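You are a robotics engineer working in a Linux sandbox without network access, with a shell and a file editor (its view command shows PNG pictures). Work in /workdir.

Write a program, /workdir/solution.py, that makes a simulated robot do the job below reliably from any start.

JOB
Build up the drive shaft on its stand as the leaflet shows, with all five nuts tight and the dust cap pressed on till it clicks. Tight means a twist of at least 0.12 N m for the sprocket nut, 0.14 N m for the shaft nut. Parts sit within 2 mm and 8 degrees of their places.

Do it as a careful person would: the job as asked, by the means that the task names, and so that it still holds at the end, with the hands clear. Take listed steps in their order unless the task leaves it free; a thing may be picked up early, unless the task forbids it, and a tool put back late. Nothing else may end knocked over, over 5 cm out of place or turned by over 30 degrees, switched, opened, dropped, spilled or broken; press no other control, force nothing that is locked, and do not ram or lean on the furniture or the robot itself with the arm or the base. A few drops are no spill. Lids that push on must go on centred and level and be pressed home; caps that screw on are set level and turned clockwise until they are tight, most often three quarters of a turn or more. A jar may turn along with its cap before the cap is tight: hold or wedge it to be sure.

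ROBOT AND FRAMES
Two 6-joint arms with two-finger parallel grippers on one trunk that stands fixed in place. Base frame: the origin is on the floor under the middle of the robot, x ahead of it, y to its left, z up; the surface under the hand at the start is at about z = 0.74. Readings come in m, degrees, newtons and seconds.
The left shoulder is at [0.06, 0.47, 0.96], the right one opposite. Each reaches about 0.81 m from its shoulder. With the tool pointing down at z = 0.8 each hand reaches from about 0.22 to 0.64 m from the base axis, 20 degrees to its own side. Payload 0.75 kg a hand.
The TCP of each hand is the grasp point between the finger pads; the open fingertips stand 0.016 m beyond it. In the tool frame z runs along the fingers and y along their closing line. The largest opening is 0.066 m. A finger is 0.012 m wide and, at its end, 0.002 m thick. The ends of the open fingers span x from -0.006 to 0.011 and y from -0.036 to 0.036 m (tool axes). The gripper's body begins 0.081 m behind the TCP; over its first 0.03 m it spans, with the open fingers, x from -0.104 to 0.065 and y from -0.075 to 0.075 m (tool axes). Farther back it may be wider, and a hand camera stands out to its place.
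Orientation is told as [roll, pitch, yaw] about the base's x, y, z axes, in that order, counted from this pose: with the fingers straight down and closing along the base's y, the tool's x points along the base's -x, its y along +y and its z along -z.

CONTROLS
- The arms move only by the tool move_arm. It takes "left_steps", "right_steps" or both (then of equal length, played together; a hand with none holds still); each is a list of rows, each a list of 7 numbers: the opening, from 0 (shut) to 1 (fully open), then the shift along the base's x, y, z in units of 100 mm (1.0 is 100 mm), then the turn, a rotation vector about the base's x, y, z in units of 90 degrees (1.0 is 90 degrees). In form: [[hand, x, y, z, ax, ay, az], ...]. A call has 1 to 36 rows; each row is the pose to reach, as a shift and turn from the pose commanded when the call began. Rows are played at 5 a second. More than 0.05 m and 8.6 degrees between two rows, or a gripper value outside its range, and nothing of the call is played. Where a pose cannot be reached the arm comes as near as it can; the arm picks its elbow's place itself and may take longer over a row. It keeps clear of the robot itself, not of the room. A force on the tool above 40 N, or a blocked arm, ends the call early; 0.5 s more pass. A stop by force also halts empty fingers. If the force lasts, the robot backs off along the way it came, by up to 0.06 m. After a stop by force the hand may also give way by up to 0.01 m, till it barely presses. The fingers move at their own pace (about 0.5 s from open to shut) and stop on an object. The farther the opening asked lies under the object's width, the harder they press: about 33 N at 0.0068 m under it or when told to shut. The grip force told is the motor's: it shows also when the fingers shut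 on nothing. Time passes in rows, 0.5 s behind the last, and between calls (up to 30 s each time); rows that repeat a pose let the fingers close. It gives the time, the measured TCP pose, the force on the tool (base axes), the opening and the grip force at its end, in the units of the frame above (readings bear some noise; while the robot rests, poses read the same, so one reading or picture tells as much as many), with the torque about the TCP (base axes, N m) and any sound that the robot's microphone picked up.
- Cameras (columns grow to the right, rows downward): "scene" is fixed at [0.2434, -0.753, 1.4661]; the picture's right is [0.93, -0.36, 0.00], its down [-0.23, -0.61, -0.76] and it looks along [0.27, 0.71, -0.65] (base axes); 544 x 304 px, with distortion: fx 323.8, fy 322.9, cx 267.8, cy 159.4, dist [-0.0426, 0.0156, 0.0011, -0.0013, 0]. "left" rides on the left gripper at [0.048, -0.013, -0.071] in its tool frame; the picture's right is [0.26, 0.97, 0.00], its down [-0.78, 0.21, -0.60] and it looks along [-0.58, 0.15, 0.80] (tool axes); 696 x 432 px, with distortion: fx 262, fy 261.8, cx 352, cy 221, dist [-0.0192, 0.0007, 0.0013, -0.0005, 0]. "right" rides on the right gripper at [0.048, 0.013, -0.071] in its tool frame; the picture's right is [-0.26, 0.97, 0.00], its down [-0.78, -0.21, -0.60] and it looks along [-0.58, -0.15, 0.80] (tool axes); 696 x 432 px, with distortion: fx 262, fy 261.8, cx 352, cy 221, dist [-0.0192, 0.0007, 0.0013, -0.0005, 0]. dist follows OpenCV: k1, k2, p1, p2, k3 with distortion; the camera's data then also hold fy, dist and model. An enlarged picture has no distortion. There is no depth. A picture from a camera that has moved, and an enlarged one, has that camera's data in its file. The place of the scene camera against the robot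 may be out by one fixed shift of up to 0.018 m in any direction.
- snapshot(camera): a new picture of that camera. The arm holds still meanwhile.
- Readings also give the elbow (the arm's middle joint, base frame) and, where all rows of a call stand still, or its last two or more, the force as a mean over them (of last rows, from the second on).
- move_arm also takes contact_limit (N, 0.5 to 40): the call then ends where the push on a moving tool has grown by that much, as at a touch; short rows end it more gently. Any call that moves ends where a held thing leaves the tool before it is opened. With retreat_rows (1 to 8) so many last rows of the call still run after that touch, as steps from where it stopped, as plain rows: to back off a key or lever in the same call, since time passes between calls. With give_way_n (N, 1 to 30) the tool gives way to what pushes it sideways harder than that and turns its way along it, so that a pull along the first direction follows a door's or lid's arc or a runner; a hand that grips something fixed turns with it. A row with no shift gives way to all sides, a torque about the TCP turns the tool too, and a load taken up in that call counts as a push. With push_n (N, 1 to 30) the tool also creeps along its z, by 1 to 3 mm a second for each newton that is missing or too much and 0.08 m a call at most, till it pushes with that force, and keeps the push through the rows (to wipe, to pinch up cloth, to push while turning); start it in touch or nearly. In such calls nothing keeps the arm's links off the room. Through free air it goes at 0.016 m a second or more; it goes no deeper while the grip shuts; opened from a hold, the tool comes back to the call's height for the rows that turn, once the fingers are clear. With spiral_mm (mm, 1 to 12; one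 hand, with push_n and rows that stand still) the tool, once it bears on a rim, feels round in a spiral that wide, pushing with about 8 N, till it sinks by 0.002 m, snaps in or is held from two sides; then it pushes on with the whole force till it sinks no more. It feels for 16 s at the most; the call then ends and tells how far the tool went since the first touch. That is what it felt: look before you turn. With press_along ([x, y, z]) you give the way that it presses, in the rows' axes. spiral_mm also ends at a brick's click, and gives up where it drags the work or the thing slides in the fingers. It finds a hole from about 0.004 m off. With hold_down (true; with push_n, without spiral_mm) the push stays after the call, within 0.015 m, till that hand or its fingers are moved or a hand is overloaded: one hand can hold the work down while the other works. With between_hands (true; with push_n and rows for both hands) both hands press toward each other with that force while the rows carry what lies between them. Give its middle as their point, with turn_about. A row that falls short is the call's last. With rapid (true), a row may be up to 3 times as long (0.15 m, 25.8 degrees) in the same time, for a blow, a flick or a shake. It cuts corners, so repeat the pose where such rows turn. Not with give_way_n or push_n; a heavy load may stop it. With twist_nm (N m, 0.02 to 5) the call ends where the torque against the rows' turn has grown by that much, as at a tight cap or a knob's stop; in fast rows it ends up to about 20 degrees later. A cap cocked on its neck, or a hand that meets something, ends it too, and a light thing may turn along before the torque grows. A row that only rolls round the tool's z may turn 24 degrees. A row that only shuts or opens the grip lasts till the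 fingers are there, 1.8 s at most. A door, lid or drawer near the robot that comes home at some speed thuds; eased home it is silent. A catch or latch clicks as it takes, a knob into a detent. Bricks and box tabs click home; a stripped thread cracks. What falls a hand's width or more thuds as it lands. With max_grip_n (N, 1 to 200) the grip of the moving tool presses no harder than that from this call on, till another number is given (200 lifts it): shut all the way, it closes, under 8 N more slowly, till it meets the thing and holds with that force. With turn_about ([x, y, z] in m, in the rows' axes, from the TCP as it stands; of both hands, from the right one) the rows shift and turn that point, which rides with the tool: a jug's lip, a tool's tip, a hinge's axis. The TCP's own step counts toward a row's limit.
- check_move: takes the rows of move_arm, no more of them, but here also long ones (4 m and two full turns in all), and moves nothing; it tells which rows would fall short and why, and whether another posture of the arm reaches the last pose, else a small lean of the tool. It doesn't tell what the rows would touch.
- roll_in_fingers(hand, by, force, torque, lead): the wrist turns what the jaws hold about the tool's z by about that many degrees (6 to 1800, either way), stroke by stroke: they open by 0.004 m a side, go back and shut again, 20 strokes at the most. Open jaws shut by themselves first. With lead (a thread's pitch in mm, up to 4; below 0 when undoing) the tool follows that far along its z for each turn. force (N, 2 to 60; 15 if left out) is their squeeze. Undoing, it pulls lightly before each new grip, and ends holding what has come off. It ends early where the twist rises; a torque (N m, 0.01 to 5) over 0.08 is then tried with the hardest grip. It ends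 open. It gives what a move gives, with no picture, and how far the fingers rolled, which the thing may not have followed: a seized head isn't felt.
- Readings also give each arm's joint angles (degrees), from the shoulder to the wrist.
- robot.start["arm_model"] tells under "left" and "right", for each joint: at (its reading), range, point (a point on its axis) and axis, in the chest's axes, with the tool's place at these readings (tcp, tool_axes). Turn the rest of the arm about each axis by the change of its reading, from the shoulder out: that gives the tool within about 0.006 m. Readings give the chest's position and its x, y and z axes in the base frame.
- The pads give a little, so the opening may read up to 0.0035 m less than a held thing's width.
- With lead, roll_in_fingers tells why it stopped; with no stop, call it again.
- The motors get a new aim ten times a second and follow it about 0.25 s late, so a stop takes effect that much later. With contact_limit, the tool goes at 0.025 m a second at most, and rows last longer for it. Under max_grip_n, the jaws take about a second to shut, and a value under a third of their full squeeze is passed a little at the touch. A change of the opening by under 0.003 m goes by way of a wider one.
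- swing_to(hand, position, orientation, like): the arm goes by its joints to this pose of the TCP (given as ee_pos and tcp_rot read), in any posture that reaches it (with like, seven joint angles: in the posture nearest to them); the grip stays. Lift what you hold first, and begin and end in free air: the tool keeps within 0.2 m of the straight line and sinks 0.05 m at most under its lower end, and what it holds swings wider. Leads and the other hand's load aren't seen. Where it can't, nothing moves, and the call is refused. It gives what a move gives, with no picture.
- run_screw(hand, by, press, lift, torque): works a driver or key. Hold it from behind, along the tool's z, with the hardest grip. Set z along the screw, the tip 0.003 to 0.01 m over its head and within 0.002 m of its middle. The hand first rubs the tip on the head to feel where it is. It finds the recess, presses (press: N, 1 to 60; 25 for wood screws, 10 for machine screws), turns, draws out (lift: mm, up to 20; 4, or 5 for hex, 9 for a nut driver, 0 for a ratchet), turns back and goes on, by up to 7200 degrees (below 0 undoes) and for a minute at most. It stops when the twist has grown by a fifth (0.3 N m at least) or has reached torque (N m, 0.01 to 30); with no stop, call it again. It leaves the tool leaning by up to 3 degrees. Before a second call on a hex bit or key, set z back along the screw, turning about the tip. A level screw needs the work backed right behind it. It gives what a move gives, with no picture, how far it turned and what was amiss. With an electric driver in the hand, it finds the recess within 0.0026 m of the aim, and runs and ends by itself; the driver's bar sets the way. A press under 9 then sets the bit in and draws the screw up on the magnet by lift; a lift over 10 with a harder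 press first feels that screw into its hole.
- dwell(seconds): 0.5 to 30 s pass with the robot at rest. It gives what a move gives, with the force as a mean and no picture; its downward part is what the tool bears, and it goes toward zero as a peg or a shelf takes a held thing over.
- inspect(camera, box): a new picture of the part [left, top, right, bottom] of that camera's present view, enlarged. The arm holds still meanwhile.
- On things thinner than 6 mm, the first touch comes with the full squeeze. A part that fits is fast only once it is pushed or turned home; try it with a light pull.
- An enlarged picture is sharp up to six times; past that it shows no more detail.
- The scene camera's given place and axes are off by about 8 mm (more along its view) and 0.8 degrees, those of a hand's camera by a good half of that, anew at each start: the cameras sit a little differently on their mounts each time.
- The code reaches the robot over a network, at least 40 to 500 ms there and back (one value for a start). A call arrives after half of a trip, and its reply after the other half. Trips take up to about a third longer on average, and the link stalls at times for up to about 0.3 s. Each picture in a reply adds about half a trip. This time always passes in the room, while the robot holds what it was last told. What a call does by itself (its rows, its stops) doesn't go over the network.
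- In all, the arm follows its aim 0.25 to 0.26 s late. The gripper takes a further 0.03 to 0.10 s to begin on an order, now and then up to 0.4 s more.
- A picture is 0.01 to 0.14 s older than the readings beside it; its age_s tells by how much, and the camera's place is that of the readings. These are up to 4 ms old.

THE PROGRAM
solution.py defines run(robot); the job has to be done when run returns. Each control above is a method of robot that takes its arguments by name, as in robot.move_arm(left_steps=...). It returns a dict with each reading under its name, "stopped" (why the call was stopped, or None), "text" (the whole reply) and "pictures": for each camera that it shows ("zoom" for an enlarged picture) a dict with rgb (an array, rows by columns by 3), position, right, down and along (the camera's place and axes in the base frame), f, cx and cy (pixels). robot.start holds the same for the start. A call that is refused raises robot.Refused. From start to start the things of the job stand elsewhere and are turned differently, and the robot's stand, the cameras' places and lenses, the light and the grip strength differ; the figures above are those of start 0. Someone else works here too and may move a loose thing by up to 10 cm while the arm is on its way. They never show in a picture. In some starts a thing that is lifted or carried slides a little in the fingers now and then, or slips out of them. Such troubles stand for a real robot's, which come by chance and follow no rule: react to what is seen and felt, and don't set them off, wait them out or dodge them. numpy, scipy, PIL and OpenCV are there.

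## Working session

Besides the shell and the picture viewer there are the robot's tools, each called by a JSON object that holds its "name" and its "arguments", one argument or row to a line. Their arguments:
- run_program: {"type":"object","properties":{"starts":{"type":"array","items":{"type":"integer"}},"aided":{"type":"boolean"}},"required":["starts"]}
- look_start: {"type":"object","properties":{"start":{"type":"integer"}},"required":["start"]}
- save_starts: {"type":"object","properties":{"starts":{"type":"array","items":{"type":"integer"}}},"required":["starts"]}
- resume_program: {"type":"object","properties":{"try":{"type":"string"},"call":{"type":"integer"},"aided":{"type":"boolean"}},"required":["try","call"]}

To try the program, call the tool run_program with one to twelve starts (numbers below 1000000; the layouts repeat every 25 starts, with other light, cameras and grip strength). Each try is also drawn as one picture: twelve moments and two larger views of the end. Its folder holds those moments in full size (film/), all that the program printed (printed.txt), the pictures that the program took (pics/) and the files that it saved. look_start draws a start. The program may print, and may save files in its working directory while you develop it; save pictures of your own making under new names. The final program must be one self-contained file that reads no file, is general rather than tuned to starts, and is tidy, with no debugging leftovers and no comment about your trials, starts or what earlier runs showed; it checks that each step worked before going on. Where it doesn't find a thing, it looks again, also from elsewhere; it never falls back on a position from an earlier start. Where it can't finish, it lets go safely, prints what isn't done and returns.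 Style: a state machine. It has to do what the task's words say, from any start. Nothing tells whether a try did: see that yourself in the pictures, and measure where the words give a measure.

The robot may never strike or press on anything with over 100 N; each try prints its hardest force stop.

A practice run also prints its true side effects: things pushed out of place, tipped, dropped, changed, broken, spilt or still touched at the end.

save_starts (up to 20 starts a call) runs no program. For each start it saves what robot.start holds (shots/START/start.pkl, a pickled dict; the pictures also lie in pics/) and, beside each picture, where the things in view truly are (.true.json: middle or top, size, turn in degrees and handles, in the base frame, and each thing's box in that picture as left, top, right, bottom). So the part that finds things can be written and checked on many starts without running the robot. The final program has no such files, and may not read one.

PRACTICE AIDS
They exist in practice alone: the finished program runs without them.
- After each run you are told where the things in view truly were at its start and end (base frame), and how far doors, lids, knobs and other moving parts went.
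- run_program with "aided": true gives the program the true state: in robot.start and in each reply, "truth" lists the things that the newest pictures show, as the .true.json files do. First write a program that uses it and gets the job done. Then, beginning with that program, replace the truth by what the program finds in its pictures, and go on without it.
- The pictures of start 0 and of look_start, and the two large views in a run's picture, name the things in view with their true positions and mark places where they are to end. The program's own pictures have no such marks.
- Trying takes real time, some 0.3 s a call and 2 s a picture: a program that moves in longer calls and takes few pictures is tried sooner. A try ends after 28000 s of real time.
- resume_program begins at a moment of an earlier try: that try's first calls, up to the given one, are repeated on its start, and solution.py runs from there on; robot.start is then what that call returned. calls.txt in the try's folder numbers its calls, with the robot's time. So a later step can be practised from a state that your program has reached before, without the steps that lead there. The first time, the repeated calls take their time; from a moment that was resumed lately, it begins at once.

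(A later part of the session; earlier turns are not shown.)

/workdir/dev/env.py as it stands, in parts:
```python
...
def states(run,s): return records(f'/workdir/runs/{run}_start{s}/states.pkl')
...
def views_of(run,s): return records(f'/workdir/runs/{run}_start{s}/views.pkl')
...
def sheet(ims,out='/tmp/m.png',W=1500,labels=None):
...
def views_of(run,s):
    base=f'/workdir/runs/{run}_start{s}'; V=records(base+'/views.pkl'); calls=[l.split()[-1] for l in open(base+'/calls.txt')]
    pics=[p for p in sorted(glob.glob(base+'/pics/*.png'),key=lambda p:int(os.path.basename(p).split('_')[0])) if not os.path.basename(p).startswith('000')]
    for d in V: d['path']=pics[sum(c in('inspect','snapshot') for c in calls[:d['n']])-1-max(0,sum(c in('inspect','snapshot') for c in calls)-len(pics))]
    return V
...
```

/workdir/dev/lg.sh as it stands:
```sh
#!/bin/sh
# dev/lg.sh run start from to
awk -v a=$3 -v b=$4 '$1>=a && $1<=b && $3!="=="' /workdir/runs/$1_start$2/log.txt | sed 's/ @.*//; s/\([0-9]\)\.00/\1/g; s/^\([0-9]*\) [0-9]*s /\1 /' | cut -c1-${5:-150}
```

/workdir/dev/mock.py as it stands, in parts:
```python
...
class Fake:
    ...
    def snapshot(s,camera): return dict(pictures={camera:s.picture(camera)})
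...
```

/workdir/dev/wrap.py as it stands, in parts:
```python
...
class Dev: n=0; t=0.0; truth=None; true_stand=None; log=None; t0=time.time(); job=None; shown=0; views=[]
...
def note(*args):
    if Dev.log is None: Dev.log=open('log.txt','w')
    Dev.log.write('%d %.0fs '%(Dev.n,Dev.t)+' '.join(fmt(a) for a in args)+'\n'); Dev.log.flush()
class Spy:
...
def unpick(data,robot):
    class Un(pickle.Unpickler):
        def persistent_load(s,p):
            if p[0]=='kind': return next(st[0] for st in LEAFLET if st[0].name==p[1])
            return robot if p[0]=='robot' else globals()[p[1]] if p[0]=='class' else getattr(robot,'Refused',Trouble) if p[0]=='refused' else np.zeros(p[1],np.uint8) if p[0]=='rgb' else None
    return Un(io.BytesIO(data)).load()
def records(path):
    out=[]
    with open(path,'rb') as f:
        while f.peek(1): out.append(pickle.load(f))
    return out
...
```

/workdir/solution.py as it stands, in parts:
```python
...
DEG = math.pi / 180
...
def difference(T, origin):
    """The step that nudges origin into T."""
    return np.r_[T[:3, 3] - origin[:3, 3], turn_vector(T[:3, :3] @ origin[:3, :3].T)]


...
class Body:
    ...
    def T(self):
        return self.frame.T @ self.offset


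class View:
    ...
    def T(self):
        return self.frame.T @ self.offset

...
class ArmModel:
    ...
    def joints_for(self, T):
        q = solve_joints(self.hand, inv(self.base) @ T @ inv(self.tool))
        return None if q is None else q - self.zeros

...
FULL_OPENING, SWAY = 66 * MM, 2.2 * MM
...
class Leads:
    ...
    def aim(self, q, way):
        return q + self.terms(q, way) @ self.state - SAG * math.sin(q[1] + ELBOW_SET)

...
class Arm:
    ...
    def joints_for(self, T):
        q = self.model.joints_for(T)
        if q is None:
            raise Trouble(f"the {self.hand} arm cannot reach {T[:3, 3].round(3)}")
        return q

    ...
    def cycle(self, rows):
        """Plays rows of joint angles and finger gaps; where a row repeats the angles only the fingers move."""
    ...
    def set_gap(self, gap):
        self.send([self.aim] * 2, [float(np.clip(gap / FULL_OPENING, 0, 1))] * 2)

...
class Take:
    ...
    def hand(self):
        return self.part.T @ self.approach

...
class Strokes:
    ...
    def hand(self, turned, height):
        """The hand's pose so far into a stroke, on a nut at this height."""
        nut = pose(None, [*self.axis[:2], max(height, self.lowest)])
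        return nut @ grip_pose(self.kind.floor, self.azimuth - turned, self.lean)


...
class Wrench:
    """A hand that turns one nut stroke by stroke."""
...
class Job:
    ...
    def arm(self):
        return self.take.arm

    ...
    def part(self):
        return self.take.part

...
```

```bash
cd /workdir; cat src/o_mount.py; cat src/l_survey.py
```

```text
# ----------------------------------------------------------------------------
# Mounting a part on the stand
# ----------------------------------------------------------------------------

# What is tried in turn when a part stalls: a shift toward the shoulder and one aside (mm), and a twist (degrees)
NUDGES = [(0.7, 0, 0), (1.6, 0, 3), (0.7, 1.2, -3), (0.7, -1.2, 6), (-0.7, 0, -6)]


class Caught(Trouble):
    """A part has come to rest on an edge above its seat."""


def fit_group(view, group, hiding, centre, shift, spins):
    """Fits shapes that move as one and stay level (shape, pose, matched): the agreement and their displacement."""
    results = []
    for spin in spins:
        frame = Frame(pose(None, centre), shift, 0.1 * DEG, 6 * DEG, 0.7 * MM)
        frame.T = frame.T @ pose(turn_z(spin * DEG))
        bodies = [Body(shape, frame, shifted(T, -centre), matched) for shape, T, matched in group] + hiding
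        fit([view], bodies, np.geomspace(2 * shift, 0.6 * MM, 7))
        marks = np.array([agreement([view], body, bodies, 0.3 * MM) for body in bodies if body.matched])
        results.append((marks.prod(1).sum() / (marks[:, 1].sum() + 5), frame.T @ pose(None, -centre)))
    return max(results, key=lambda result: result[0])


def move_stand(cell, shift, spin, parts):
    """Notes that the stand has slid, and that these parts have turned about its axis."""
    for part in cell.parts:
        if part.mounted:
            part.T = shifted(turned_about(part.T, cell.stand.point(0), spin * UP * (part in parts)), shift)
    cell.stand.T = shifted(cell.stand.T, shift)


def sight_stack(cell, arm, view, part):
    """Fits a view to the shaft and all that is on it but one part; tells whether they were seen.

    A small shift is put down to the arm, a large one to the stand, and a turn to the play of the hub.
    """
    def fitted(matched, start, doubt, spins):
        group = [(SHAFT, start @ cell.stand.T, not hub)] \
            + [(each.kind.shape, start @ each.T, each in matched) for each in stack if each is not part]
        mark, further = fit_group(view, group, hiding, centre, doubt, spins)
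        note("stack", mark, (carry(further, centre) - centre) * 1e3, heading(further[:, 0]) / DEG)  # dev
        return mark, further @ start

    stack, hub = [each for each in cell.parts if each.mounted], hub_under(cell, part.kind)
    sprocket, centre = cell.mounted(SPROCKET), hub.centre if hub else cell.stand.point(0.16)
    marks = [hub, sprocket] if hub else [each for each in stack if not each.kind.period]
    hiding = [Body(part.kind.shape, Frame(arm.T @ arm.hold if arm.held else part.T), None, False, 1.5 * MM)]
    for doubt in (1.5 * MM, 5 * MM):
        score, moved = fitted(marks, np.eye(4), doubt, (0, -5, 5) if hub else (0,))
        show("stack", view, hub.kind if hub else part.kind, moved @ hub.T if hub else hiding[0].T, score + 0.1)  # dev
        if score > SEEN and abs(moved[2, 3]) < 3.5 * MM:
            break
    else:
        return False
    if sprocket:
        score, finer = fitted([hub], moved, 0.5 * MM, (0,))
        moved = finer if score > RECOGNISED else moved
    shift = carry(moved, centre) - centre
    slid = shift * [1, 1, 0] * (norm(shift[:2]) > 3 * MM)
    move_stand(cell, slid, heading(moved[:, 0]),
               [each for each in stack if each is hub or each.kind in (SPROCKET, SPROCKET_NUT)])
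    arm.correct(shift - slid)
    view.frame.T = arm.T
    return True


def sight_seat(cell, arm, seat, part):
    view = arm.look(seat.T[:3, 3] + (seat.mouth + 6 * MM * (not seat.hub)) * UP, (50 if seat.hub else 35) * MM)
    return sight_stack(cell, arm, view, part)


def find_stand_again(cell, arm):
    """Looks at the stand from the side and notes whether it has moved."""
    stand, space = cell.stand, cell.space()
    for gauging in GAUGING:
        T = gauging_pose(arm, stand, *gauging)
        q = arm.model.joints_for(T)
        if q is None or min(space.room(arm, q, arm.gap)) < 0.03:
            continue
        cell.travel(arm, T)
        view, stack = arm.look(stand.point(0.07), 0.125), [part for part in cell.parts if part.mounted]
        group = [(PLATE, stand.T, True), (SHAFT, stand.T, False), *((part.kind.shape, part.T, False) for part in stack)]
        hiding = [Body(part.kind.shape, Frame(part.T), None, False) for part in cell.at_rest() if not part.mounted]
        score, moved = max((fit_group(view, group, hiding, stand.point(0), shift, spins)
                            for shift, spins in ((2 * MM, (0,)), (12 * MM, (0, -10, 10, -20)))), key=lambda result: result[0])
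        shift, spin = (carry(moved, stand.point(0)) - stand.point(0)) * [1, 1, 0], heading(moved[:, 0])
        note("stand again", score, shift * 1e3, spin / DEG)  # dev
        if score > SEEN:
            if norm(shift) > 3.5 * MM or abs(spin) > 2.5 * DEG:
                move_stand(cell, shift, spin, stack)
                stand.T = stand.T @ pose(turn_z(spin))
            return


def biased(arm, hand, inward, aside=0.0):
    """The hand's pose shifted by so many mm. A part that bears outward on the shaft locks as it is pushed down."""
    way = unit((shoulder(arm.hand) - hand[:3, 3]) * [1, 1, 0])
    return shifted(hand, (inward * way + aside * np.cross(UP, way)) * MM)


def bring_over(arm, seat, T):
    """Takes the held part down to just above where its way to T gets narrow."""
    guide = biased(arm, T @ inv(arm.hold), *NUDGES[0][:2])
    for height in (seat.rise, seat.mouth) if seat.rise > seat.mouth + 10 * MM else (seat.mouth,):
        over = shifted(guide, (height + 4.5 * MM) * UP)
        if not arm.descend(over):
            raise Caught(f"the {seat.kind.name} has struck the shaft")
        note("free", difference(arm.T, over) * U)  # dev
        arm.settle(over, (1.5, 1.5, 2.5))


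def lower(arm, seat, T, drop):
    """Works the held part down to drop above T, step by step; returns the hand's pose at T as it ends up turned."""
    goal, stalls = T @ inv(arm.hold), 0
    while arm.above(goal) > drop + 2 * MM:
        height, (inward, aside, twist) = arm.above(goal), NUDGES[stalls]
        near = height > seat.mouth - 10 * MM
        if near and seat.keyed:
            goal = turned_about(T @ inv(arm.hold), T[:3, 3], twist * DEG * UP)
        step = min(max(height - seat.mouth + 5 * MM, 6.5 * MM) if near else 20 * MM,
                   height - drop + (0.5 if drop else 2.5) * MM)
        made = -arm.thread(biased(arm, goal, inward, aside), -step, 6)
        note("lower", stalls, (height - seat.mouth) * 1e3, step * 1e3, made * 1e3, (height - made - drop) * 1e3, difference(arm.T, goal)[:2] * 1e3, arm.force)  # dev
        if made < min(1.5 * MM, step / 2):
            if height - made < min(drop + 3.5 * MM, seat.mouth - 1.2 * MM):
                break
            stalls += 1
            if stalls == len(NUDGES):
                raise Caught(f"the {seat.kind.name} sticks on its way down")
    return goal


def lift_off(cell, arm):
    """Works the held part up and off the shaft; tells whether it came free."""
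    guide, stalls = biased(arm, arm.T, -NUDGES[0][0]), 0
    while stalls < 3 and (arm.T @ arm.hold)[2, 3] < cell.stand.point(SHAFT_TIP + 4 * MM)[2]:
        made = arm.thread(guide, 14 * MM, 6)
        note("lift", made * 1e3, arm.force)  # dev
        stalls += made < 2 * MM
    return stalls < 3


def start_thread(arm, seat, goal):
    """Presses the held nut lightly onto its thread and gives it its first turn."""
    pressed = shifted(goal, -6 * MM * UP)
    arm.move(pressed, 0.004, learn=False)
    note("pressed", difference(arm.T, goal) * U, arm.force)  # dev
    if arm.above(goal) > 2.3 * MM:
        raise Caught(f"the {seat.kind.name} does not meet its thread")
    arm.held.mounted, arm.held = True, None
    turns = [turned_about(pressed, seat.T[:3, 3], -share * seat.twist * UP) for share in eased(seat.twist / (7 * DEG))]
    arm.follow([arm.joints_for(T) for T in turns], learn=False)
    note("turned", difference(arm.T, turns[-1]) * U, arm.force, arm.torque)  # dev
    arm.move(arm.T, learn=False)


def press_cap(arm, goal):
    """Pushes the held cap home; it tells that it is there by its click."""
    for force in (6, 10, 14, 19):
        if not clicked(arm):
            arm.push(force, goal)
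            note("push", force, difference(arm.T, goal) * U, arm.force, arm.sounds)  # dev
    arm.push(0, arm.T)
    if not clicked(arm):
        raise Caught("the dust cap does not click")


def clicked(arm):
    """Whether the last thing heard of the cap was that it went home."""
    words = [word for sound in arm.sounds for word in sound.replace(",", " ").split() if word in ("snap", "click", "pop")]
    return bool(words) and words[-1] != "pop"


def let_go(arm, kind):
    arm.held = None
    arm.set_gap(kind.width + (11 if kind.hexagonal else 8) * MM)
    back_off(arm)


def leave_below(arm):
    """Sets the held part down on whatever is below it."""
    guide = arm.T
    while arm.thread(guide, -10 * MM, 3) < -3 * MM and arm.T[2, 3] > TABLE_TOP:
        pass
    let_go(arm, arm.held.kind)


def back_off(arm):
    """Draws the open fingers away from what they were at."""
    for by in (APPROACH, 0.6 * APPROACH, 0.3 * APPROACH):
        if arm.model.joints_for(withdrawn(arm.T, by)) is not None:
            return arm.move(withdrawn(arm.T, by))


def measure_mounted(cell, arm, part, rises=()):
    """Looks at a part on the stand and notes its pose; rises are other heights (mm) at which it may sit."""
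    kind, on_wheel = part.kind, cell.mounted(SPROCKET) not in (None, part)
    view = arm.look(part.centre, max(kind.radius + 14 * MM, 40 * MM * on_wheel))
    if on_wheel:
        sight_stack(cell, arm, view, part)
    T = part.T
    found, score = best_fit(kind, [T], [shifted(T, rise * MM * UP) for rise in rises], view, cell.scenery(without=part),
                            1.0 * MM, 2.5 * DEG, 1.5 * MM, kind.hexagonal)
    note("mounted", score, difference(found, T) * U, (found[2, 3] - MAT_TOP) * 1e3, judge(cell, kind, found))  # dev
    show("mounted", view, kind, found, score)  # dev
    if score < SEEN or norm((found - T)[:2, 3]) > 3.5 * MM:
        raise Trouble(f"the {kind.name} is not seen on its seat")
    part.T = found if kind is SPROCKET_NUT else pose(found[:3, :3], [*T[:2, 3], found[2, 3]])


# ----------------------------------------------------------------------------
# Looking over the table
# ----------------------------------------------------------------------------

SURVEY_RADIUS = 0.11


def table_spots(cell, middle=None, radius=None):
    """Points over the table where a part may lie, all or those near a middle."""
    ahead, aside = (0.17, 0.41) if middle is None else (0.25, 0.52)
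    grid = np.array(list(itertools.product(np.arange(-0.24, ahead, 0.025), np.arange(-0.5, 0.51, 0.025), [0.005])))
    grid = grid[(np.abs(grid[:, 1]) < aside) & ((grid[:, 0] < 0.17) | (np.abs(grid[:, 1]) > 0.3))]
    spots = carry(cell.board, grid)
    local = np.abs(carry(inv(cell.stand.T), spots))
    spots = spots[(local[:, 0] > 0.07) | (local[:, 1] > 0.085)]
    return spots if middle is None else spots[np.linalg.norm((spots - middle)[:, :2], axis=1) < radius]


def lookouts(cell, spots, twist, dips):
    """Poses from which a hand's camera can look at the spots: arm, pose, target and the spots shown."""
    space, scenery, targets, found = cell.space(), cell.scenery(), [], []
    for spot in sorted(spots, key=lambda spot: norm(spot - spots.mean(0))):
        if all(norm(spot - target) > 0.09 for target in targets):
            targets.append(spot)
    for arm, target, dip, swung in itertools.product(cell.arms.values(), targets, dips, (-25, 25)):
        azimuth = heading(target - shoulder(arm.hand)) + (swung + twist) * DEG
        T = viewing_pose(arm, target, azimuth, dip * DEG, 0.33, 0, 22 * DEG)
        q = arm.model.easy_joints(T)
        if q is not None and min(space.room(arm, q, FULL_OPENING)) > 0.035:
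            wide, box = arm.window(T, target, SURVEY_RADIUS)
            pixels, eye = wide.project(spots), wide.T[:3, 3]
            border = 0.025 * wide.scale_at(target)
            shown = ((pixels > box[:2] + border) & (pixels < box[2:] - border)).all(1)
            for shift in 0.015 * np.array([[1, 0, 0], [-0.5, 0.87, 0], [-0.5, -0.87, 0]]):
                shown[shown] = in_sight(spots[shown] + shift, eye, scenery + arm.fingers(wide.frame, gap=FULL_OPENING))
            found.append((arm, T, target, shown))
    return found


def survey(cell, spots, attempt):
    """Pictures that show each of the spots twice, as far as that can be done; each attempt looks from other places."""
    options = lookouts(cell, spots, (0, 12, -12)[attempt % 3], ((55, 72), (42, 62))[attempt % 2])
    need, chosen, views = np.full(len(spots), 1.0), [], []
    while options and len(chosen) < 14:
        best = max(range(len(options)), key=lambda k: need[options[k][3]].sum())
        if len(chosen) > 1 and need[options[best][3]].sum() < 3.5:
            break
        chosen.append(options.pop(best))
        need[chosen[-1][3]] = np.where(need[chosen[-1][3]] == 1, 0.3, 0)
    for arm in sorted(cell.arms.values(), key=cell.parked):
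        mine = [option for option in chosen if option[0] is arm]
        while mine:
            nearest = min(range(len(mine)), key=lambda k: np.abs(arm.joints_for(mine[k][1]) - arm.q).max())
            _, T, target, _ = mine.pop(nearest)
            cell.travel(arm, T, FULL_OPENING)
            views.append(arm.look(target, SURVEY_RADIUS))
    return views
```

```bash
cd /workdir; dev/lg.sh 033 75 350 425 130; ls runs/033_start75 | head -30; grep -n "def plan_strokes" -B32 -A45 src/j_plan.py
```

```text
350 stack 0.55 [0.1 -0.3 -0.3] -1.15
350 stack 0.63 [0.1 0.4 0.3] 0.29
350 mounted 0.63 [-0.0 0.3 0.2 0.0 -0.2 21.5] 144.20 err[0.4 -0.9 -0.4] tilt 1/0 yaw-29
350 round None 2.31 1.49 1.76 0
351 spin 32 181.32 18.50 19.90 0.08 [-12.1 8.0 0.8] [-0.2 -0.6 -1.1]
353 stack 0.55 [-0.1 0.1 -0.0] -1.38
353 stack 0.63 [-0.0 -0.0 0.1] 1.07
353 mounted 0.63 [-0.0 0.0 0.1 0.1 -0.2 25.5] 143.76 err[0.3 -1.1 0.2] tilt 1/0 yaw-30
353 round None 1.76 1.10 1.41 0
354 spin 32 36.09 16.10 24.10 0.07 [-13.3 9.1 0.7] [-0.9 0.3 -0.0]
356 stack 0.56 [0.1 -0.1 -0.1] -3.16
356 stack 0.64 [-0.0 -0.1 0.1] 1.11
356 mounted 0.64 [0.0 -0.1 -0.1 -0.2 -0.0 2.9] 143.21 err[0.3 -0.6 -0.4] tilt 0/0 yaw-29
356 round None 1.41 0.70 0.96 0
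357 grip -0.82 16.40 15 -0.08
358 step 14.39 16.40 15 0.02 [7.2 -7.2 2.6]
359 step 29.59 16.40 14.40 0.04 [3.4 -3.6 -1.1]
360 step 44.80 16.40 15 0.04 [-10.1 7.2 0.7]
361 step 60 16.40 15.10 0.07 [-10.4 7.1 -0.3]
362 grip 0 16.20 23.80 -0.03
363 step 15 16.20 24.10 0.07 [7.5 -9.0 1.6]
364 step 30 16 24 0.02 [8.9 -8.4 0.7]
365 step 45 16 24.70 0.06 [-9.2 7.4 0.4]
366 step 60 16 24.20 0.05 [-12.5 8.7 0.0]
367 grip 0 18.10 18.70 -0.03
368 step 15 18.10 18.10 0.03 [8.5 -8.9 0.9]
369 step 30 18.10 18.50 0.01 [10.4 -8.8 1.3]
370 step 45 18.10 18.50 0.04 [-10.3 7.2 -1.0]
371 step 60 18.10 18.70 0.04 [-10.9 8.0 -1.0]
372 grip 0 18.30 19.10 -0.03
373 step 15 18.30 18.90 0.02 [7.3 -8.9 1.2]
374 step 30 18.30 18.40 -0.02 [7.6 -7.0 1.6]
375 step 45 18.30 18.60 0.05 [-7.9 6.2 -1.2]
376 step 60 18.30 18.60 0.05 [-12.8 9.7 -0.8]
377 grip 0 18.30 18.70 -0.08
378 step 15 18.30 18.90 0.06 [8.9 -10.5 0.7]
379 step 30 18.30 19 -0.02 [5.7 -5.3 -0.9]
380 step 45 18.30 19 0.05 [-8.2 6.4 -0.6]
381 step 60 18.30 19.60 0.07 [-9.7 6.4 -1.7]
382 grip 0 18.30 18.50 -0.02
383 step 15 18 18.50 0.03 [7.8 -9.8 1.7]
384 step 30 18 18.50 0.02 [7.5 -7.0 -0.4]
385 step 45 17.90 18.40 0.08 [-8.4 6.2 -0.3]
386 step 60 18.10 18 0.09 [-12.4 7.6 -0.2]
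388 stack 0.57 [-0.0 -0.3 -0.1] -1.47
388 stack 0.64 [-0.0 0.0 0.1] 0.66
388 mounted 0.65 [-0.2 0.7 0.2 0.3 0.4 -13.2] 142.22 err[0.1 -0.5 -0.4] tilt 1/0 yaw-30
388 round None 0.96 -0.26 0.18 0.03
389 grip 14.03 16.20 24.10 -0.07
390 step 29.35 16.20 23.80 0.01 [6.3 -6.7 0.9]
391 step 44.68 16.20 23.70 0.05 [-9.6 6.5 0.2]
392 step 60 16.20 23.50 0.06 [-10.3 7.3 0.1]
393 grip 0 17.80 17.70 -0.04
394 step 15 17.90 18.10 0.07 [9.5 -9.5 0.6]
395 step 30 17.90 18 -0.01 [9.5 -10.1 0.4]
396 step 45 17.90 17.90 0.06 [-10.2 6.8 -0.3]
397 step 60 17.80 18.20 0.08 [-11.2 6.3 -0.1]
398 grip 0 18.40 18.10 -0.04
399 step 15 18 17.80 0.15 [7.7 -9.7 0.7]
400 step 30 18.70 19 0.15 [9.2 -10.0 -0.1]
401 step 45 18.40 17.90 0.08 [-9.7 7.3 -0.6]
402 step 60 16.20 23.90 0.13 [-12.5 7.9 -1.6]
403 grip 0 10.40 0.20 0.04
403 TROUBLE Trouble the jaws have missed the sprocket nut
405 stack 0 [0.0 0.0 0.0] 0
405 stack 0 [0.0 0.0 0.0] 0
405 mounted 0 [0.0 0.0 0.0 0.0 0.0 0.0] 142 err[32.1 9.5 0.4] tilt 1/0 yaw-29
405 TROUBLE Trouble the sprocket nut is not seen on its seat
409 stack 0.09 [-2.5 -0.3 0.0] -0.77
409 stack 0.08 [-1.5 -3.5 0.3] 3.90
409 mounted 0.07 [0.3 -0.7 3.3 2.2 2.9 -7.8] 152.23 err[32.9 11.2 10.6] tilt 4/0 yaw+23
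409 TROUBLE Trouble the sprocket nut is not seen on its seat
411 stand again 0.09 [10.9 10.2 0.0] -6.68
413 stand again 0.09 [1.0 10.8 0.0] -5.06
415 stand again 0.16 [-12.2 -2.9 -0.0] 0.83
417 stand again 0.12 [-16.7 -13.3 -0.0] 2.32
419 stand again 0.08 [7.3 2.8 -0.0] 3.47
421 stack 0.06 [1.0 0.2 -0.0] -2.27
421 stack 0.07 [3.2 -2.4 -0.2] 4.81
421 mounted 0.05 [-0.4 -0.5 -3.4 1.7 2.2 -4.7] 146.09 err[32.1 8.5 4.5] tilt 4/0 yaw+26
421 TROUBLE Trouble the sprocket nut is not seen on its seat
423 stand again 0.10 [11.1 10.6 0.0] -5.35
425 stand again 0.08 [-5.7 9.3 -0.0] 1.73
calls.txt
film
film.png
log.txt
o_0405_mounted.jpg
o_0405_stack.jpg
o_0409_mounted.jpg
o_0409_stack.jpg
o_0421_mounted.jpg
o_0421_stack.jpg
o_0433_mounted.jpg
o_0433_stack.jpg
o_0508_stack.jpg
o_0520_stack.jpg
o_0524_stack.jpg
o_0528_stack.jpg
o_0547_stack.jpg
o_0558_stack.jpg
o_0562_stack.jpg
o_0566_stack.jpg
o_0585_stack.jpg
o_0598_stack.jpg
o_0602_stack.jpg
o_0606_stack.jpg
o_0625_stack.jpg
o_0636_stack.jpg
pics
printed.txt
solution.py
states.pkl
289-    loose = [part for part in cell.parts if not part.mounted]
290-    parts = [part for part in loose if part.kind is seat.kind]
291-    for part in loose if seat.kind.wide else ():
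292-        if part not in parts and not part.vetted:
293-            part.vetted = not shadowed(cell, part)
294-            plan = NO_PLAN if part.vetted else moving_aside(cell, part)
295-            if plan[1]:
296-                return plan
297-    best = (*min((direct_plan(cell, part, seat) for part in parts), key=lambda plan: plan[0]), None, None)
298-    for part in parts:
299-        if best[0] > DETOUR + 2.5 and best[2] is None:
300-            best = min(best, staged_plan(cell, part, seat), key=lambda plan: plan[0])
301-    for part, other in itertools.product(parts, loose):
302-        if best[1] is None and other is not part and norm(other.centre - part.centre) < 0.16 \
303-                and usable_takes(cell, part, cell.space(without=other), 1):
304-            best = moving_aside(cell, other)
305-    return best
306-
307-
308-class Strokes:
309-    """How a hand turns a nut: its pose where a stroke begins, the stroke's span, and the least height it may go to."""
310-
311-    def __init__(self, arm, kind, axis, azimuth, lean, span, lowest):
312-        self.arm, self.kind, self.axis, self.span, self.lowest = arm, kind, axis, span, lowest
313-        self.azimuth, self.lean = azimuth, lean
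314-
315-    def hand(self, turned, height):
316-        """The hand's pose so far into a stroke, on a nut at this height."""
317-        nut = pose(None, [*self.axis[:2], max(height, self.lowest)])
318-        return nut @ grip_pose(self.kind.floor, self.azimuth - turned, self.lean)
319-
320-
321:def plan_strokes(cell, nut, final):
322-    """The easiest strokes that take a nut down to its final height."""
323-    kind, space, best = nut.kind, cell.space(without=nut), (math.inf, None)
324-    gaps, step = (kind.width + 12 * MM, kind.width), 5 * DEG
325-    lifts = np.array([4, 6, 8, 10] if kind.tall else [0, 2]) * MM
326-    for arm, lean, lift in itertools.product(cell.arms.values(), np.array([20, 25, 30, 35, 39, 42, 45, 50]) * DEG, lifts):
327-        if lift / (4 * MM) > best[0]:
328-            continue
329-        first = heading(nut.centre - shoulder(arm.hand)) + 90 * DEG
330-        whole, costs = Strokes(arm, kind, nut.centre, first, lean, math.pi, final + lift), []
331-        for turned in np.arange(37) * step:
332-            low, high = whole.hand(turned, final), whole.hand(turned, nut.T[2, 3])
333-            cost = strain_along(arm, [low, high])
334-            costs.append(cost + crowding(space, arm, low, gaps) if cost < math.inf else cost)
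335-        for span, extra in ((120 * DEG, 0.0), (60 * DEG, 1.5)):
336-            count = round(span / step) + 1
337-            for k in range(len(costs) - count + 1):
338-                cost = max(costs[k:k + count]) + extra + lift / (4 * MM) + (lean / (45 * DEG)) ** 4
339-                if cost < best[0]:
340-                    best = (cost, Strokes(arm, kind, nut.centre, first - k * step, lean, span, final + lift))
341-    return best
```

```bash
cd /workdir; grep -n "wrench" runs/033_start75/log.txt | head; sed -n 386,406p runs/033_start75/calls.txt; cat > /tmp/t.py <<'E'
exec(open('/workdir/dev/env.py').read())
V=views_of('033',75)
ims=[];labs=[]
for n in (356,388,405,409):
    d=[d for d in V if d['n']==n][-1]
    ims.append(np.array(Image.open(d['path']).convert('RGB'))[::-1,::-1].copy()); labs.append(n)
sheet(ims,labels=labs)
E
OMP_NUM_THREADS=1 python3 /tmp/t.py
```

```text
333:323 536s wrench left 35.00 60.00 4.00 10.59
386 698.4 s move_arm
387 699.4 s move_arm
388 699.4 s inspect
389 702.5 s move_arm
390 703.7 s move_arm
391 704.9 s move_arm
392 706.0 s move_arm
393 708.2 s move_arm
394 709.4 s move_arm
395 710.5 s move_arm
396 711.7 s move_arm
397 712.9 s move_arm
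398 715.0 s move_arm
399 716.2 s move_arm
400 717.4 s move_arm
401 718.5 s move_arm
402 720.2 s move_arm
403 722.4 s move_arm
404 724.1 s move_arm
405 724.2 s inspect
406 725.8 s move_arm
```

View /tmp/m.png

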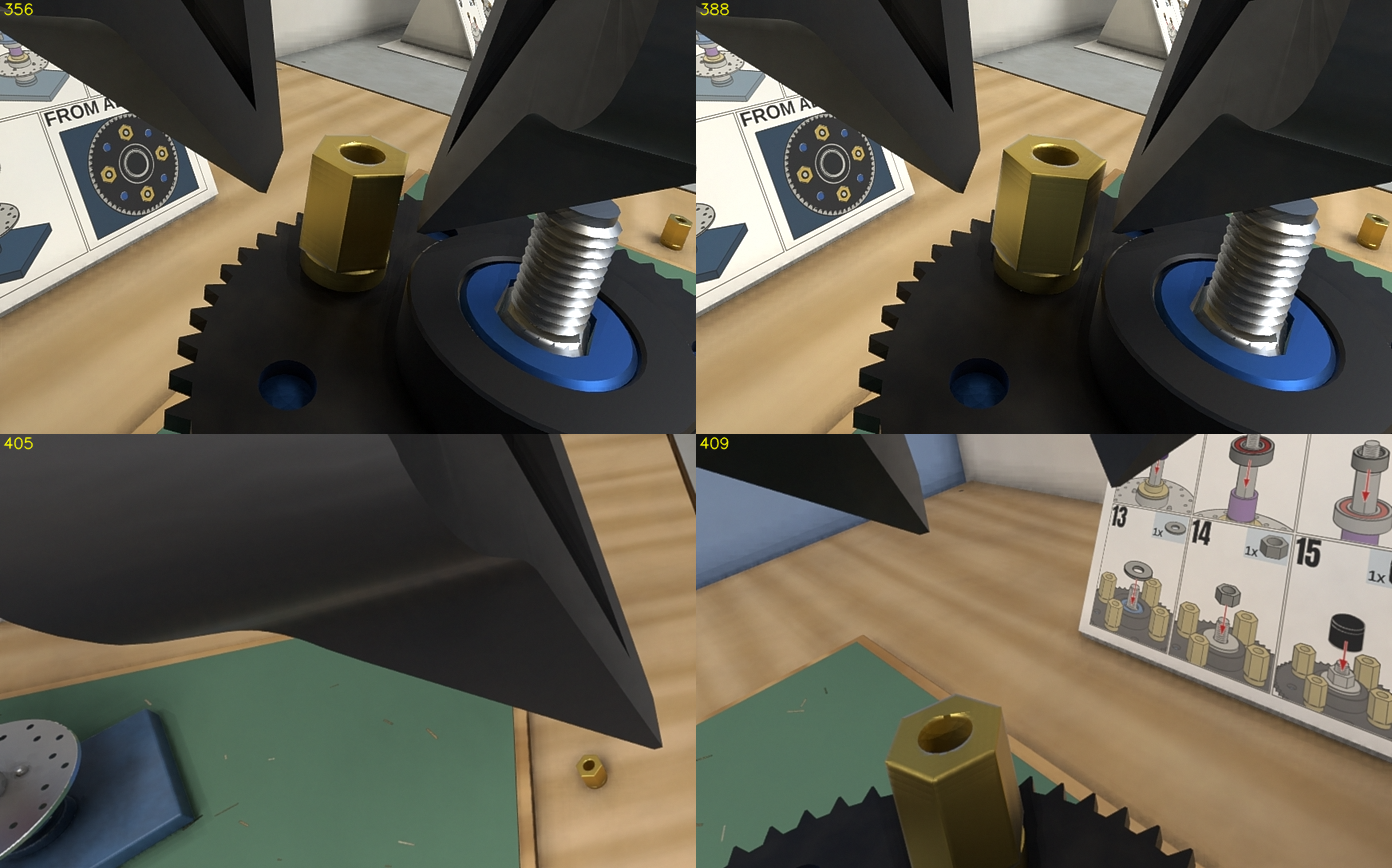

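```bash
cd /workdir; ls runs/033_start75/film; cat runs/033_start75/printed.txt | tail -20; ls runs/033_start75 | grep -v jpg; grep -h "stand again" runs/0*/log.txt | awk '$5>0.32' | sed 's/^[0-9]* [0-9]*s //' | sort | uniq | head -50; ls runs | wc -l
```

```text
00_0s.png
01_42s.png
02_84s.png
03_126s.png
04_179s.png
05_253s.png
06_370s.png
07_514s.png
08_716s.png
09_841s.png
10_986s.png
11_1113s.png
Stopped, as the sprocket is not seen in its place. Not done: sprocket nut, sprocket nut, sprocket nut, sprocket nut, shaft washer, shaft nut, dust cap.
calls.txt
film
film.png
log.txt
pics
printed.txt
solution.py
states.pkl
views.pkl
stand again 0.34 [-0.1 0.6 0.0] 0.01
stand again 0.34 [1.6 -1.5 -0.0] 0.02
stand again 0.35 [-0.1 0.6 -0.0] -0.01
stand again 0.37 [-0.1 -0.2 -0.0] -0.29
stand again 0.37 [-0.2 0.6 0.0] -0.04
stand again 0.37 [1.6 -1.5 -0.0] -0.03
stand again 0.38 [1.9 -1.5 -0.0] 0.01
stand again 0.39 [0.3 -0.4 0.0] 0.21
stand again 0.39 [0.4 -0.4 0.0] 0.11
stand again 0.39 [2.0 -0.3 -0.0] 0.11
stand again 0.40 [-0.3 -0.0 0.0] -0.00
stand again 0.40 [1.0 -1.4 -0.0] 0.01
stand again 0.41 [-0.1 -0.6 -0.0] 0.13
stand again 0.41 [-0.2 -0.5 0.0] -0.32
stand again 0.41 [-0.3 -0.6 -0.0] -0.30
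stand again 0.41 [-0.4 -0.1 0.0] -0.03
stand again 0.41 [-0.4 -0.1 0.0] -0.13
stand again 0.41 [-0.6 -0.2 0.0] -0.09
stand again 0.41 [-4.9 -3.9 0.0] 3.98
stand again 0.42 [-0.3 -0.4 0.0] -0.31
stand again 0.42 [-0.7 0.3 -0.0] 0.16
stand again 0.42 [0.3 0.2 -0.0] 0.15
stand again 0.42 [0.5 -0.5 0.0] 0.12
stand again 0.43 [-1.0 0.8 -0.0] 0.21
stand again 0.43 [0.4 -0.2 -0.0] 0.02
stand again 0.43 [1.9 -0.8 -0.0] -0.00
stand again 0.44 [-0.3 -0.4 0.0] -0.33
stand again 0.44 [2.2 -1.6 -0.0] -0.07
stand again 0.45 [1.5 -1.0 -0.0] 0.03
stand again 0.45 [2.5 -1.5 -0.0] 0.00
stand again 0.46 [-0.1 0.0 -0.0] 0.03
stand again 0.47 [-0.1 0.1 0.0] 4.54
stand again 0.47 [-8.5 10.1 0.0] -4.70
stand again 0.47 [2.3 -0.8 -0.0] -0.08
stand again 0.48 [-0.2 -0.2 0.0] 0.00
stand again 0.49 [0.4 -0.2 0.0] 0.07
75
```

View /workdir/runs/033_start75/film.png

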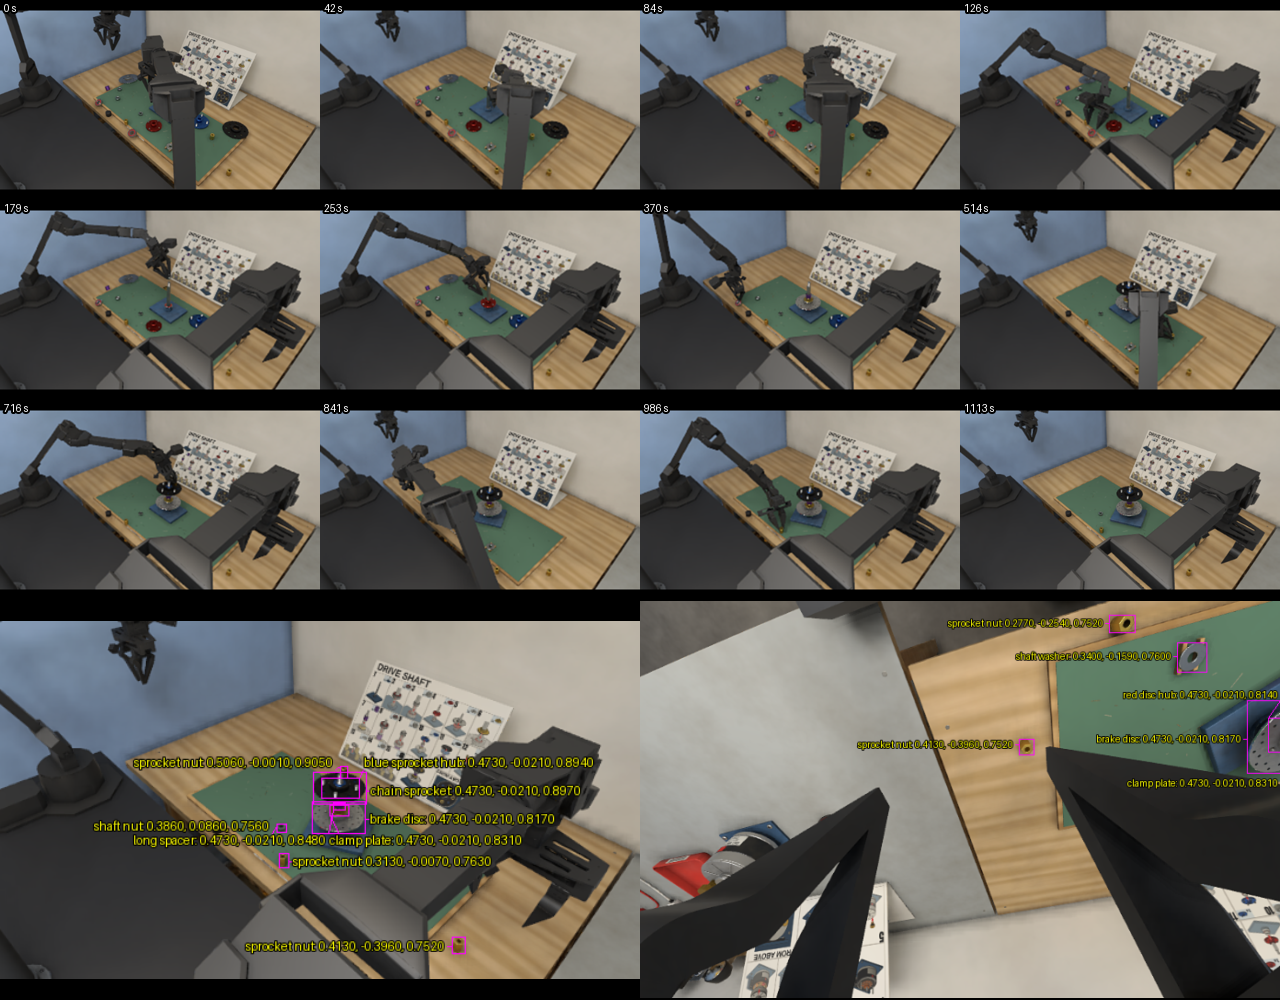

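```bash
cd /workdir; cat dev/mk.sh; cat > dev/p34.py <<'E'

def run(robot):
    robot=Spy(robot)
    Dev.n,name,_,Dev.true_stand,data=[r for r in records('/workdir/runs/033_start75/states.pkl') if r[1]=='screw'][0]
    job=unpick(data,robot); Dev.job=job; cell=job.cell
    w=Wrench(cell,job.part,job.seat.final); arm=w.arm
    def tell(tag):
        r=robot.snapshot(camera='scene')
        print(tag,[(t['name'][:9],t['centre'],t['yaw'],t['tilt']) for t in Dev.truth if t['name'] in ('chain sprocket','brake disc') or t['centre'][2]>.9],(arm.T[:3,3]*1e3).round(1),arm.gap,arm.force)
        robot.snapshot(camera='left')
    arm.note(robot.start); arm.way=np.zeros(6); arm.aim=arm.leads.aim(arm.q,arm.way); arm.opening=w.shut/FULL_OPENING
    job.part.T[2,3]=job.seat.final; w.at=w.span
    print('miss',difference(arm.T,w.hand(w.at))*U)
    tell('start')
    arm.set_gap(w.wide); tell('open')
    for to in (40,20,0):
        arm.cycle([(arm.joints_for(w.hand(to*DEG)),w.wide)]*2); w.at=to*DEG; print('miss',difference(arm.T,w.hand(w.at))*U); tell(to)
E
dev/mk.sh dev/wrap.py; cat dev/p34.py >> solution.py
```

```text
#!/bin/sh
# dev/mk.sh [extra files]: with extras a dev build, without them the final program
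cd /workdir
if [ $# -gt 0 ]; then cat src/[a-z]_*.py "$@" > solution.py; else cat src/[a-z]_*.py | grep -v '# dev$' > solution.py; fi
python3 -m py_compile solution.py
```

{"name": "resume_program", "arguments": {
  "try": "033_start75",
  "call": 402,
  "aided": true
}}

```text
start 75: the program ran to its end; ended at 727 s after 14 calls; force stops 0; side effects: none; picture: runs/034_start75/film.png
truly, at the start (base frame, m): ball bearing middle [0.277, 0.015, 0.752], turned 47.0 degrees; short spacer middle [0.377, 0.263, 0.757], turned -17.0 degrees; red disc hub middle [0.377, -0.018, 0.762], turned 9.0 degrees; brake disc middle [0.543, 0.387, 0.756], turned 122.0 degrees; clamp plate middle [0.635, 0.153, 0.755], turned -107.0 degrees; long spacer middle [0.393, 0.385, 0.756], turned 50.0 degrees; ball bearing middle [0.285, 0.303, 0.755], turned -113.0 degrees; short spacer middle [0.434, 0.325, 0.757], turned 99.0 degrees; blue sprocket hub middle [0.55, -0.144, 0.762], turned -71.0 degrees; chain sprocket middle [0.629, -0.291, 0.758], turned 164.0 degrees; shaft washer middle [0.34, -0.159, 0.76], turned -99.0 degrees; sprocket nut middle [0.277, -0.254, 0.752], turned -132.0 degrees; sprocket nut middle [0.295, 0.082, 0.763], turned 171.0 degrees; sprocket nut middle [0.507, -0.248, 0.763], turned 159.0 degrees; sprocket nut middle [0.413, -0.396, 0.752], turned -13.0 degrees; shaft nut middle [0.386, 0.086, 0.756], turned 10.0 degrees
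truly, at the end (base frame, m): ball bearing middle [0.488, 0.0, 0.785], turned 138.0 degrees; red disc hub middle [0.488, 0.0, 0.814], turned 100.0 degrees; brake disc middle [0.487, 0.001, 0.817], turned 10.0 degrees; clamp plate middle [0.488, 0.0, 0.831], turned -157.0 degrees; long spacer middle [0.488, 0.0, 0.848], turned -94.0 degrees; blue sprocket hub middle [0.488, 0.0, 0.894], turned -76.0 degrees; chain sprocket middle [0.487, 0.001, 0.897], turned -76.0 degrees; shaft washer middle [0.34, -0.159, 0.76], turned -99.0 degrees; sprocket nut middle [0.277, -0.254, 0.752], turned -132.0 degrees; sprocket nut middle [0.295, 0.082, 0.763], turned 171.0 degrees; sprocket nut middle [0.525, 0.01, 0.906], turned -52.0 degrees; sprocket nut middle [0.413, -0.396, 0.752], turned -13.0 degrees; shaft nut middle [0.386, 0.086, 0.756], turned 10.0 degrees; dust cap middle [0.276, 0.202, 0.751], turned -71.0 degrees; shaft stand middle [0.488, 0.0, 0.839], turned -79.0 degrees; drive shaft job board middle [0.46, 0.011, 0.749], turned -90.0 degrees
miss [-0.7 -4.5 -1.4 -0.3 -0.2  0.2]
start [('brake dis', [0.499, 0.012, 0.817], -1.0, 0), ('chain spr', [0.5, 0.011, 0.897], -94.0, 0), ('sprocket ', [0.538, 0.008, 0.905], -105.0, 0)] [545.8  12.4 909.8] 0.0162 [-11.5   6.9  -1.3]
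open [('brake dis', [0.499, 0.012, 0.817], -1.0, 0), ('chain spr', [0.5, 0.011, 0.897], -94.0, 0), ('sprocket ', [0.538, 0.008, 0.905], -105.0, 0)] [547.2  13.6 910.1] 0.0292 [-10.9   7.6  -0.7]
miss [ 2.8  5.9 -8.1  1.4  0.  -2.3]
40 [('brake dis', [0.5, 0.012, 0.817], -1.0, 0), ('chain spr', [0.5, 0.01, 0.897], -86.0, 0), ('sprocket ', [0.538, 0.014, 0.905], -96.0, 0)] [549.7  23.1 903.1] 0.0291 [ 3.6 -0.9  3.4]
miss [-8.7 -4.6 -4.   1.1  0.4 -3. ]
20 [('brake dis', [0.487, 0.001, 0.817], 10.0, 0), ('chain spr', [0.487, 0.001, 0.897], -76.0, 0), ('sprocket ', [0.525, 0.01, 0.905], -62.0, 0)] [538.4  12.8 907.2] 0.029 [ 1.3 -3.5  0.1]
miss [-0.2 -1.3 -6.8 -0.2  0.3 -0.2]
0 [('brake dis', [0.487, 0.001, 0.817], 10.0, 0), ('chain spr', [0.487, 0.001, 0.897], -76.0, 0), ('sprocket ', [0.525, 0.01, 0.906], -52.0, 0)] [547.1  16.4 904.4] 0.0293 [-8.6 10.  -1. ]
```

```bash
cd /workdir; ls runs/034_start75/pics | grep png; cat > /tmp/t.py <<'E'
exec(open('/workdir/dev/env.py').read())
P=sorted(glob.glob('/workdir/runs/034_start75/pics/*_left.png'))
ims=[np.array(Image.open(p).convert('RGB'))[::-1,::-1].copy() for p in P]
ims=[cv2.resize(i[90:330,180:520],None,fx=1.45,fy=1.45,interpolation=cv2.INTER_CUBIC) for i in ims]
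sheet(ims,labels=[os.path.basename(p) for p in P])
E
OMP_NUM_THREADS=1 python3 /tmp/t.py
```

```text
450_scene.png
451_left.png
453_scene.png
454_left.png
456_scene.png
457_left.png
459_scene.png
460_left.png
462_scene.png
463_left.png
```

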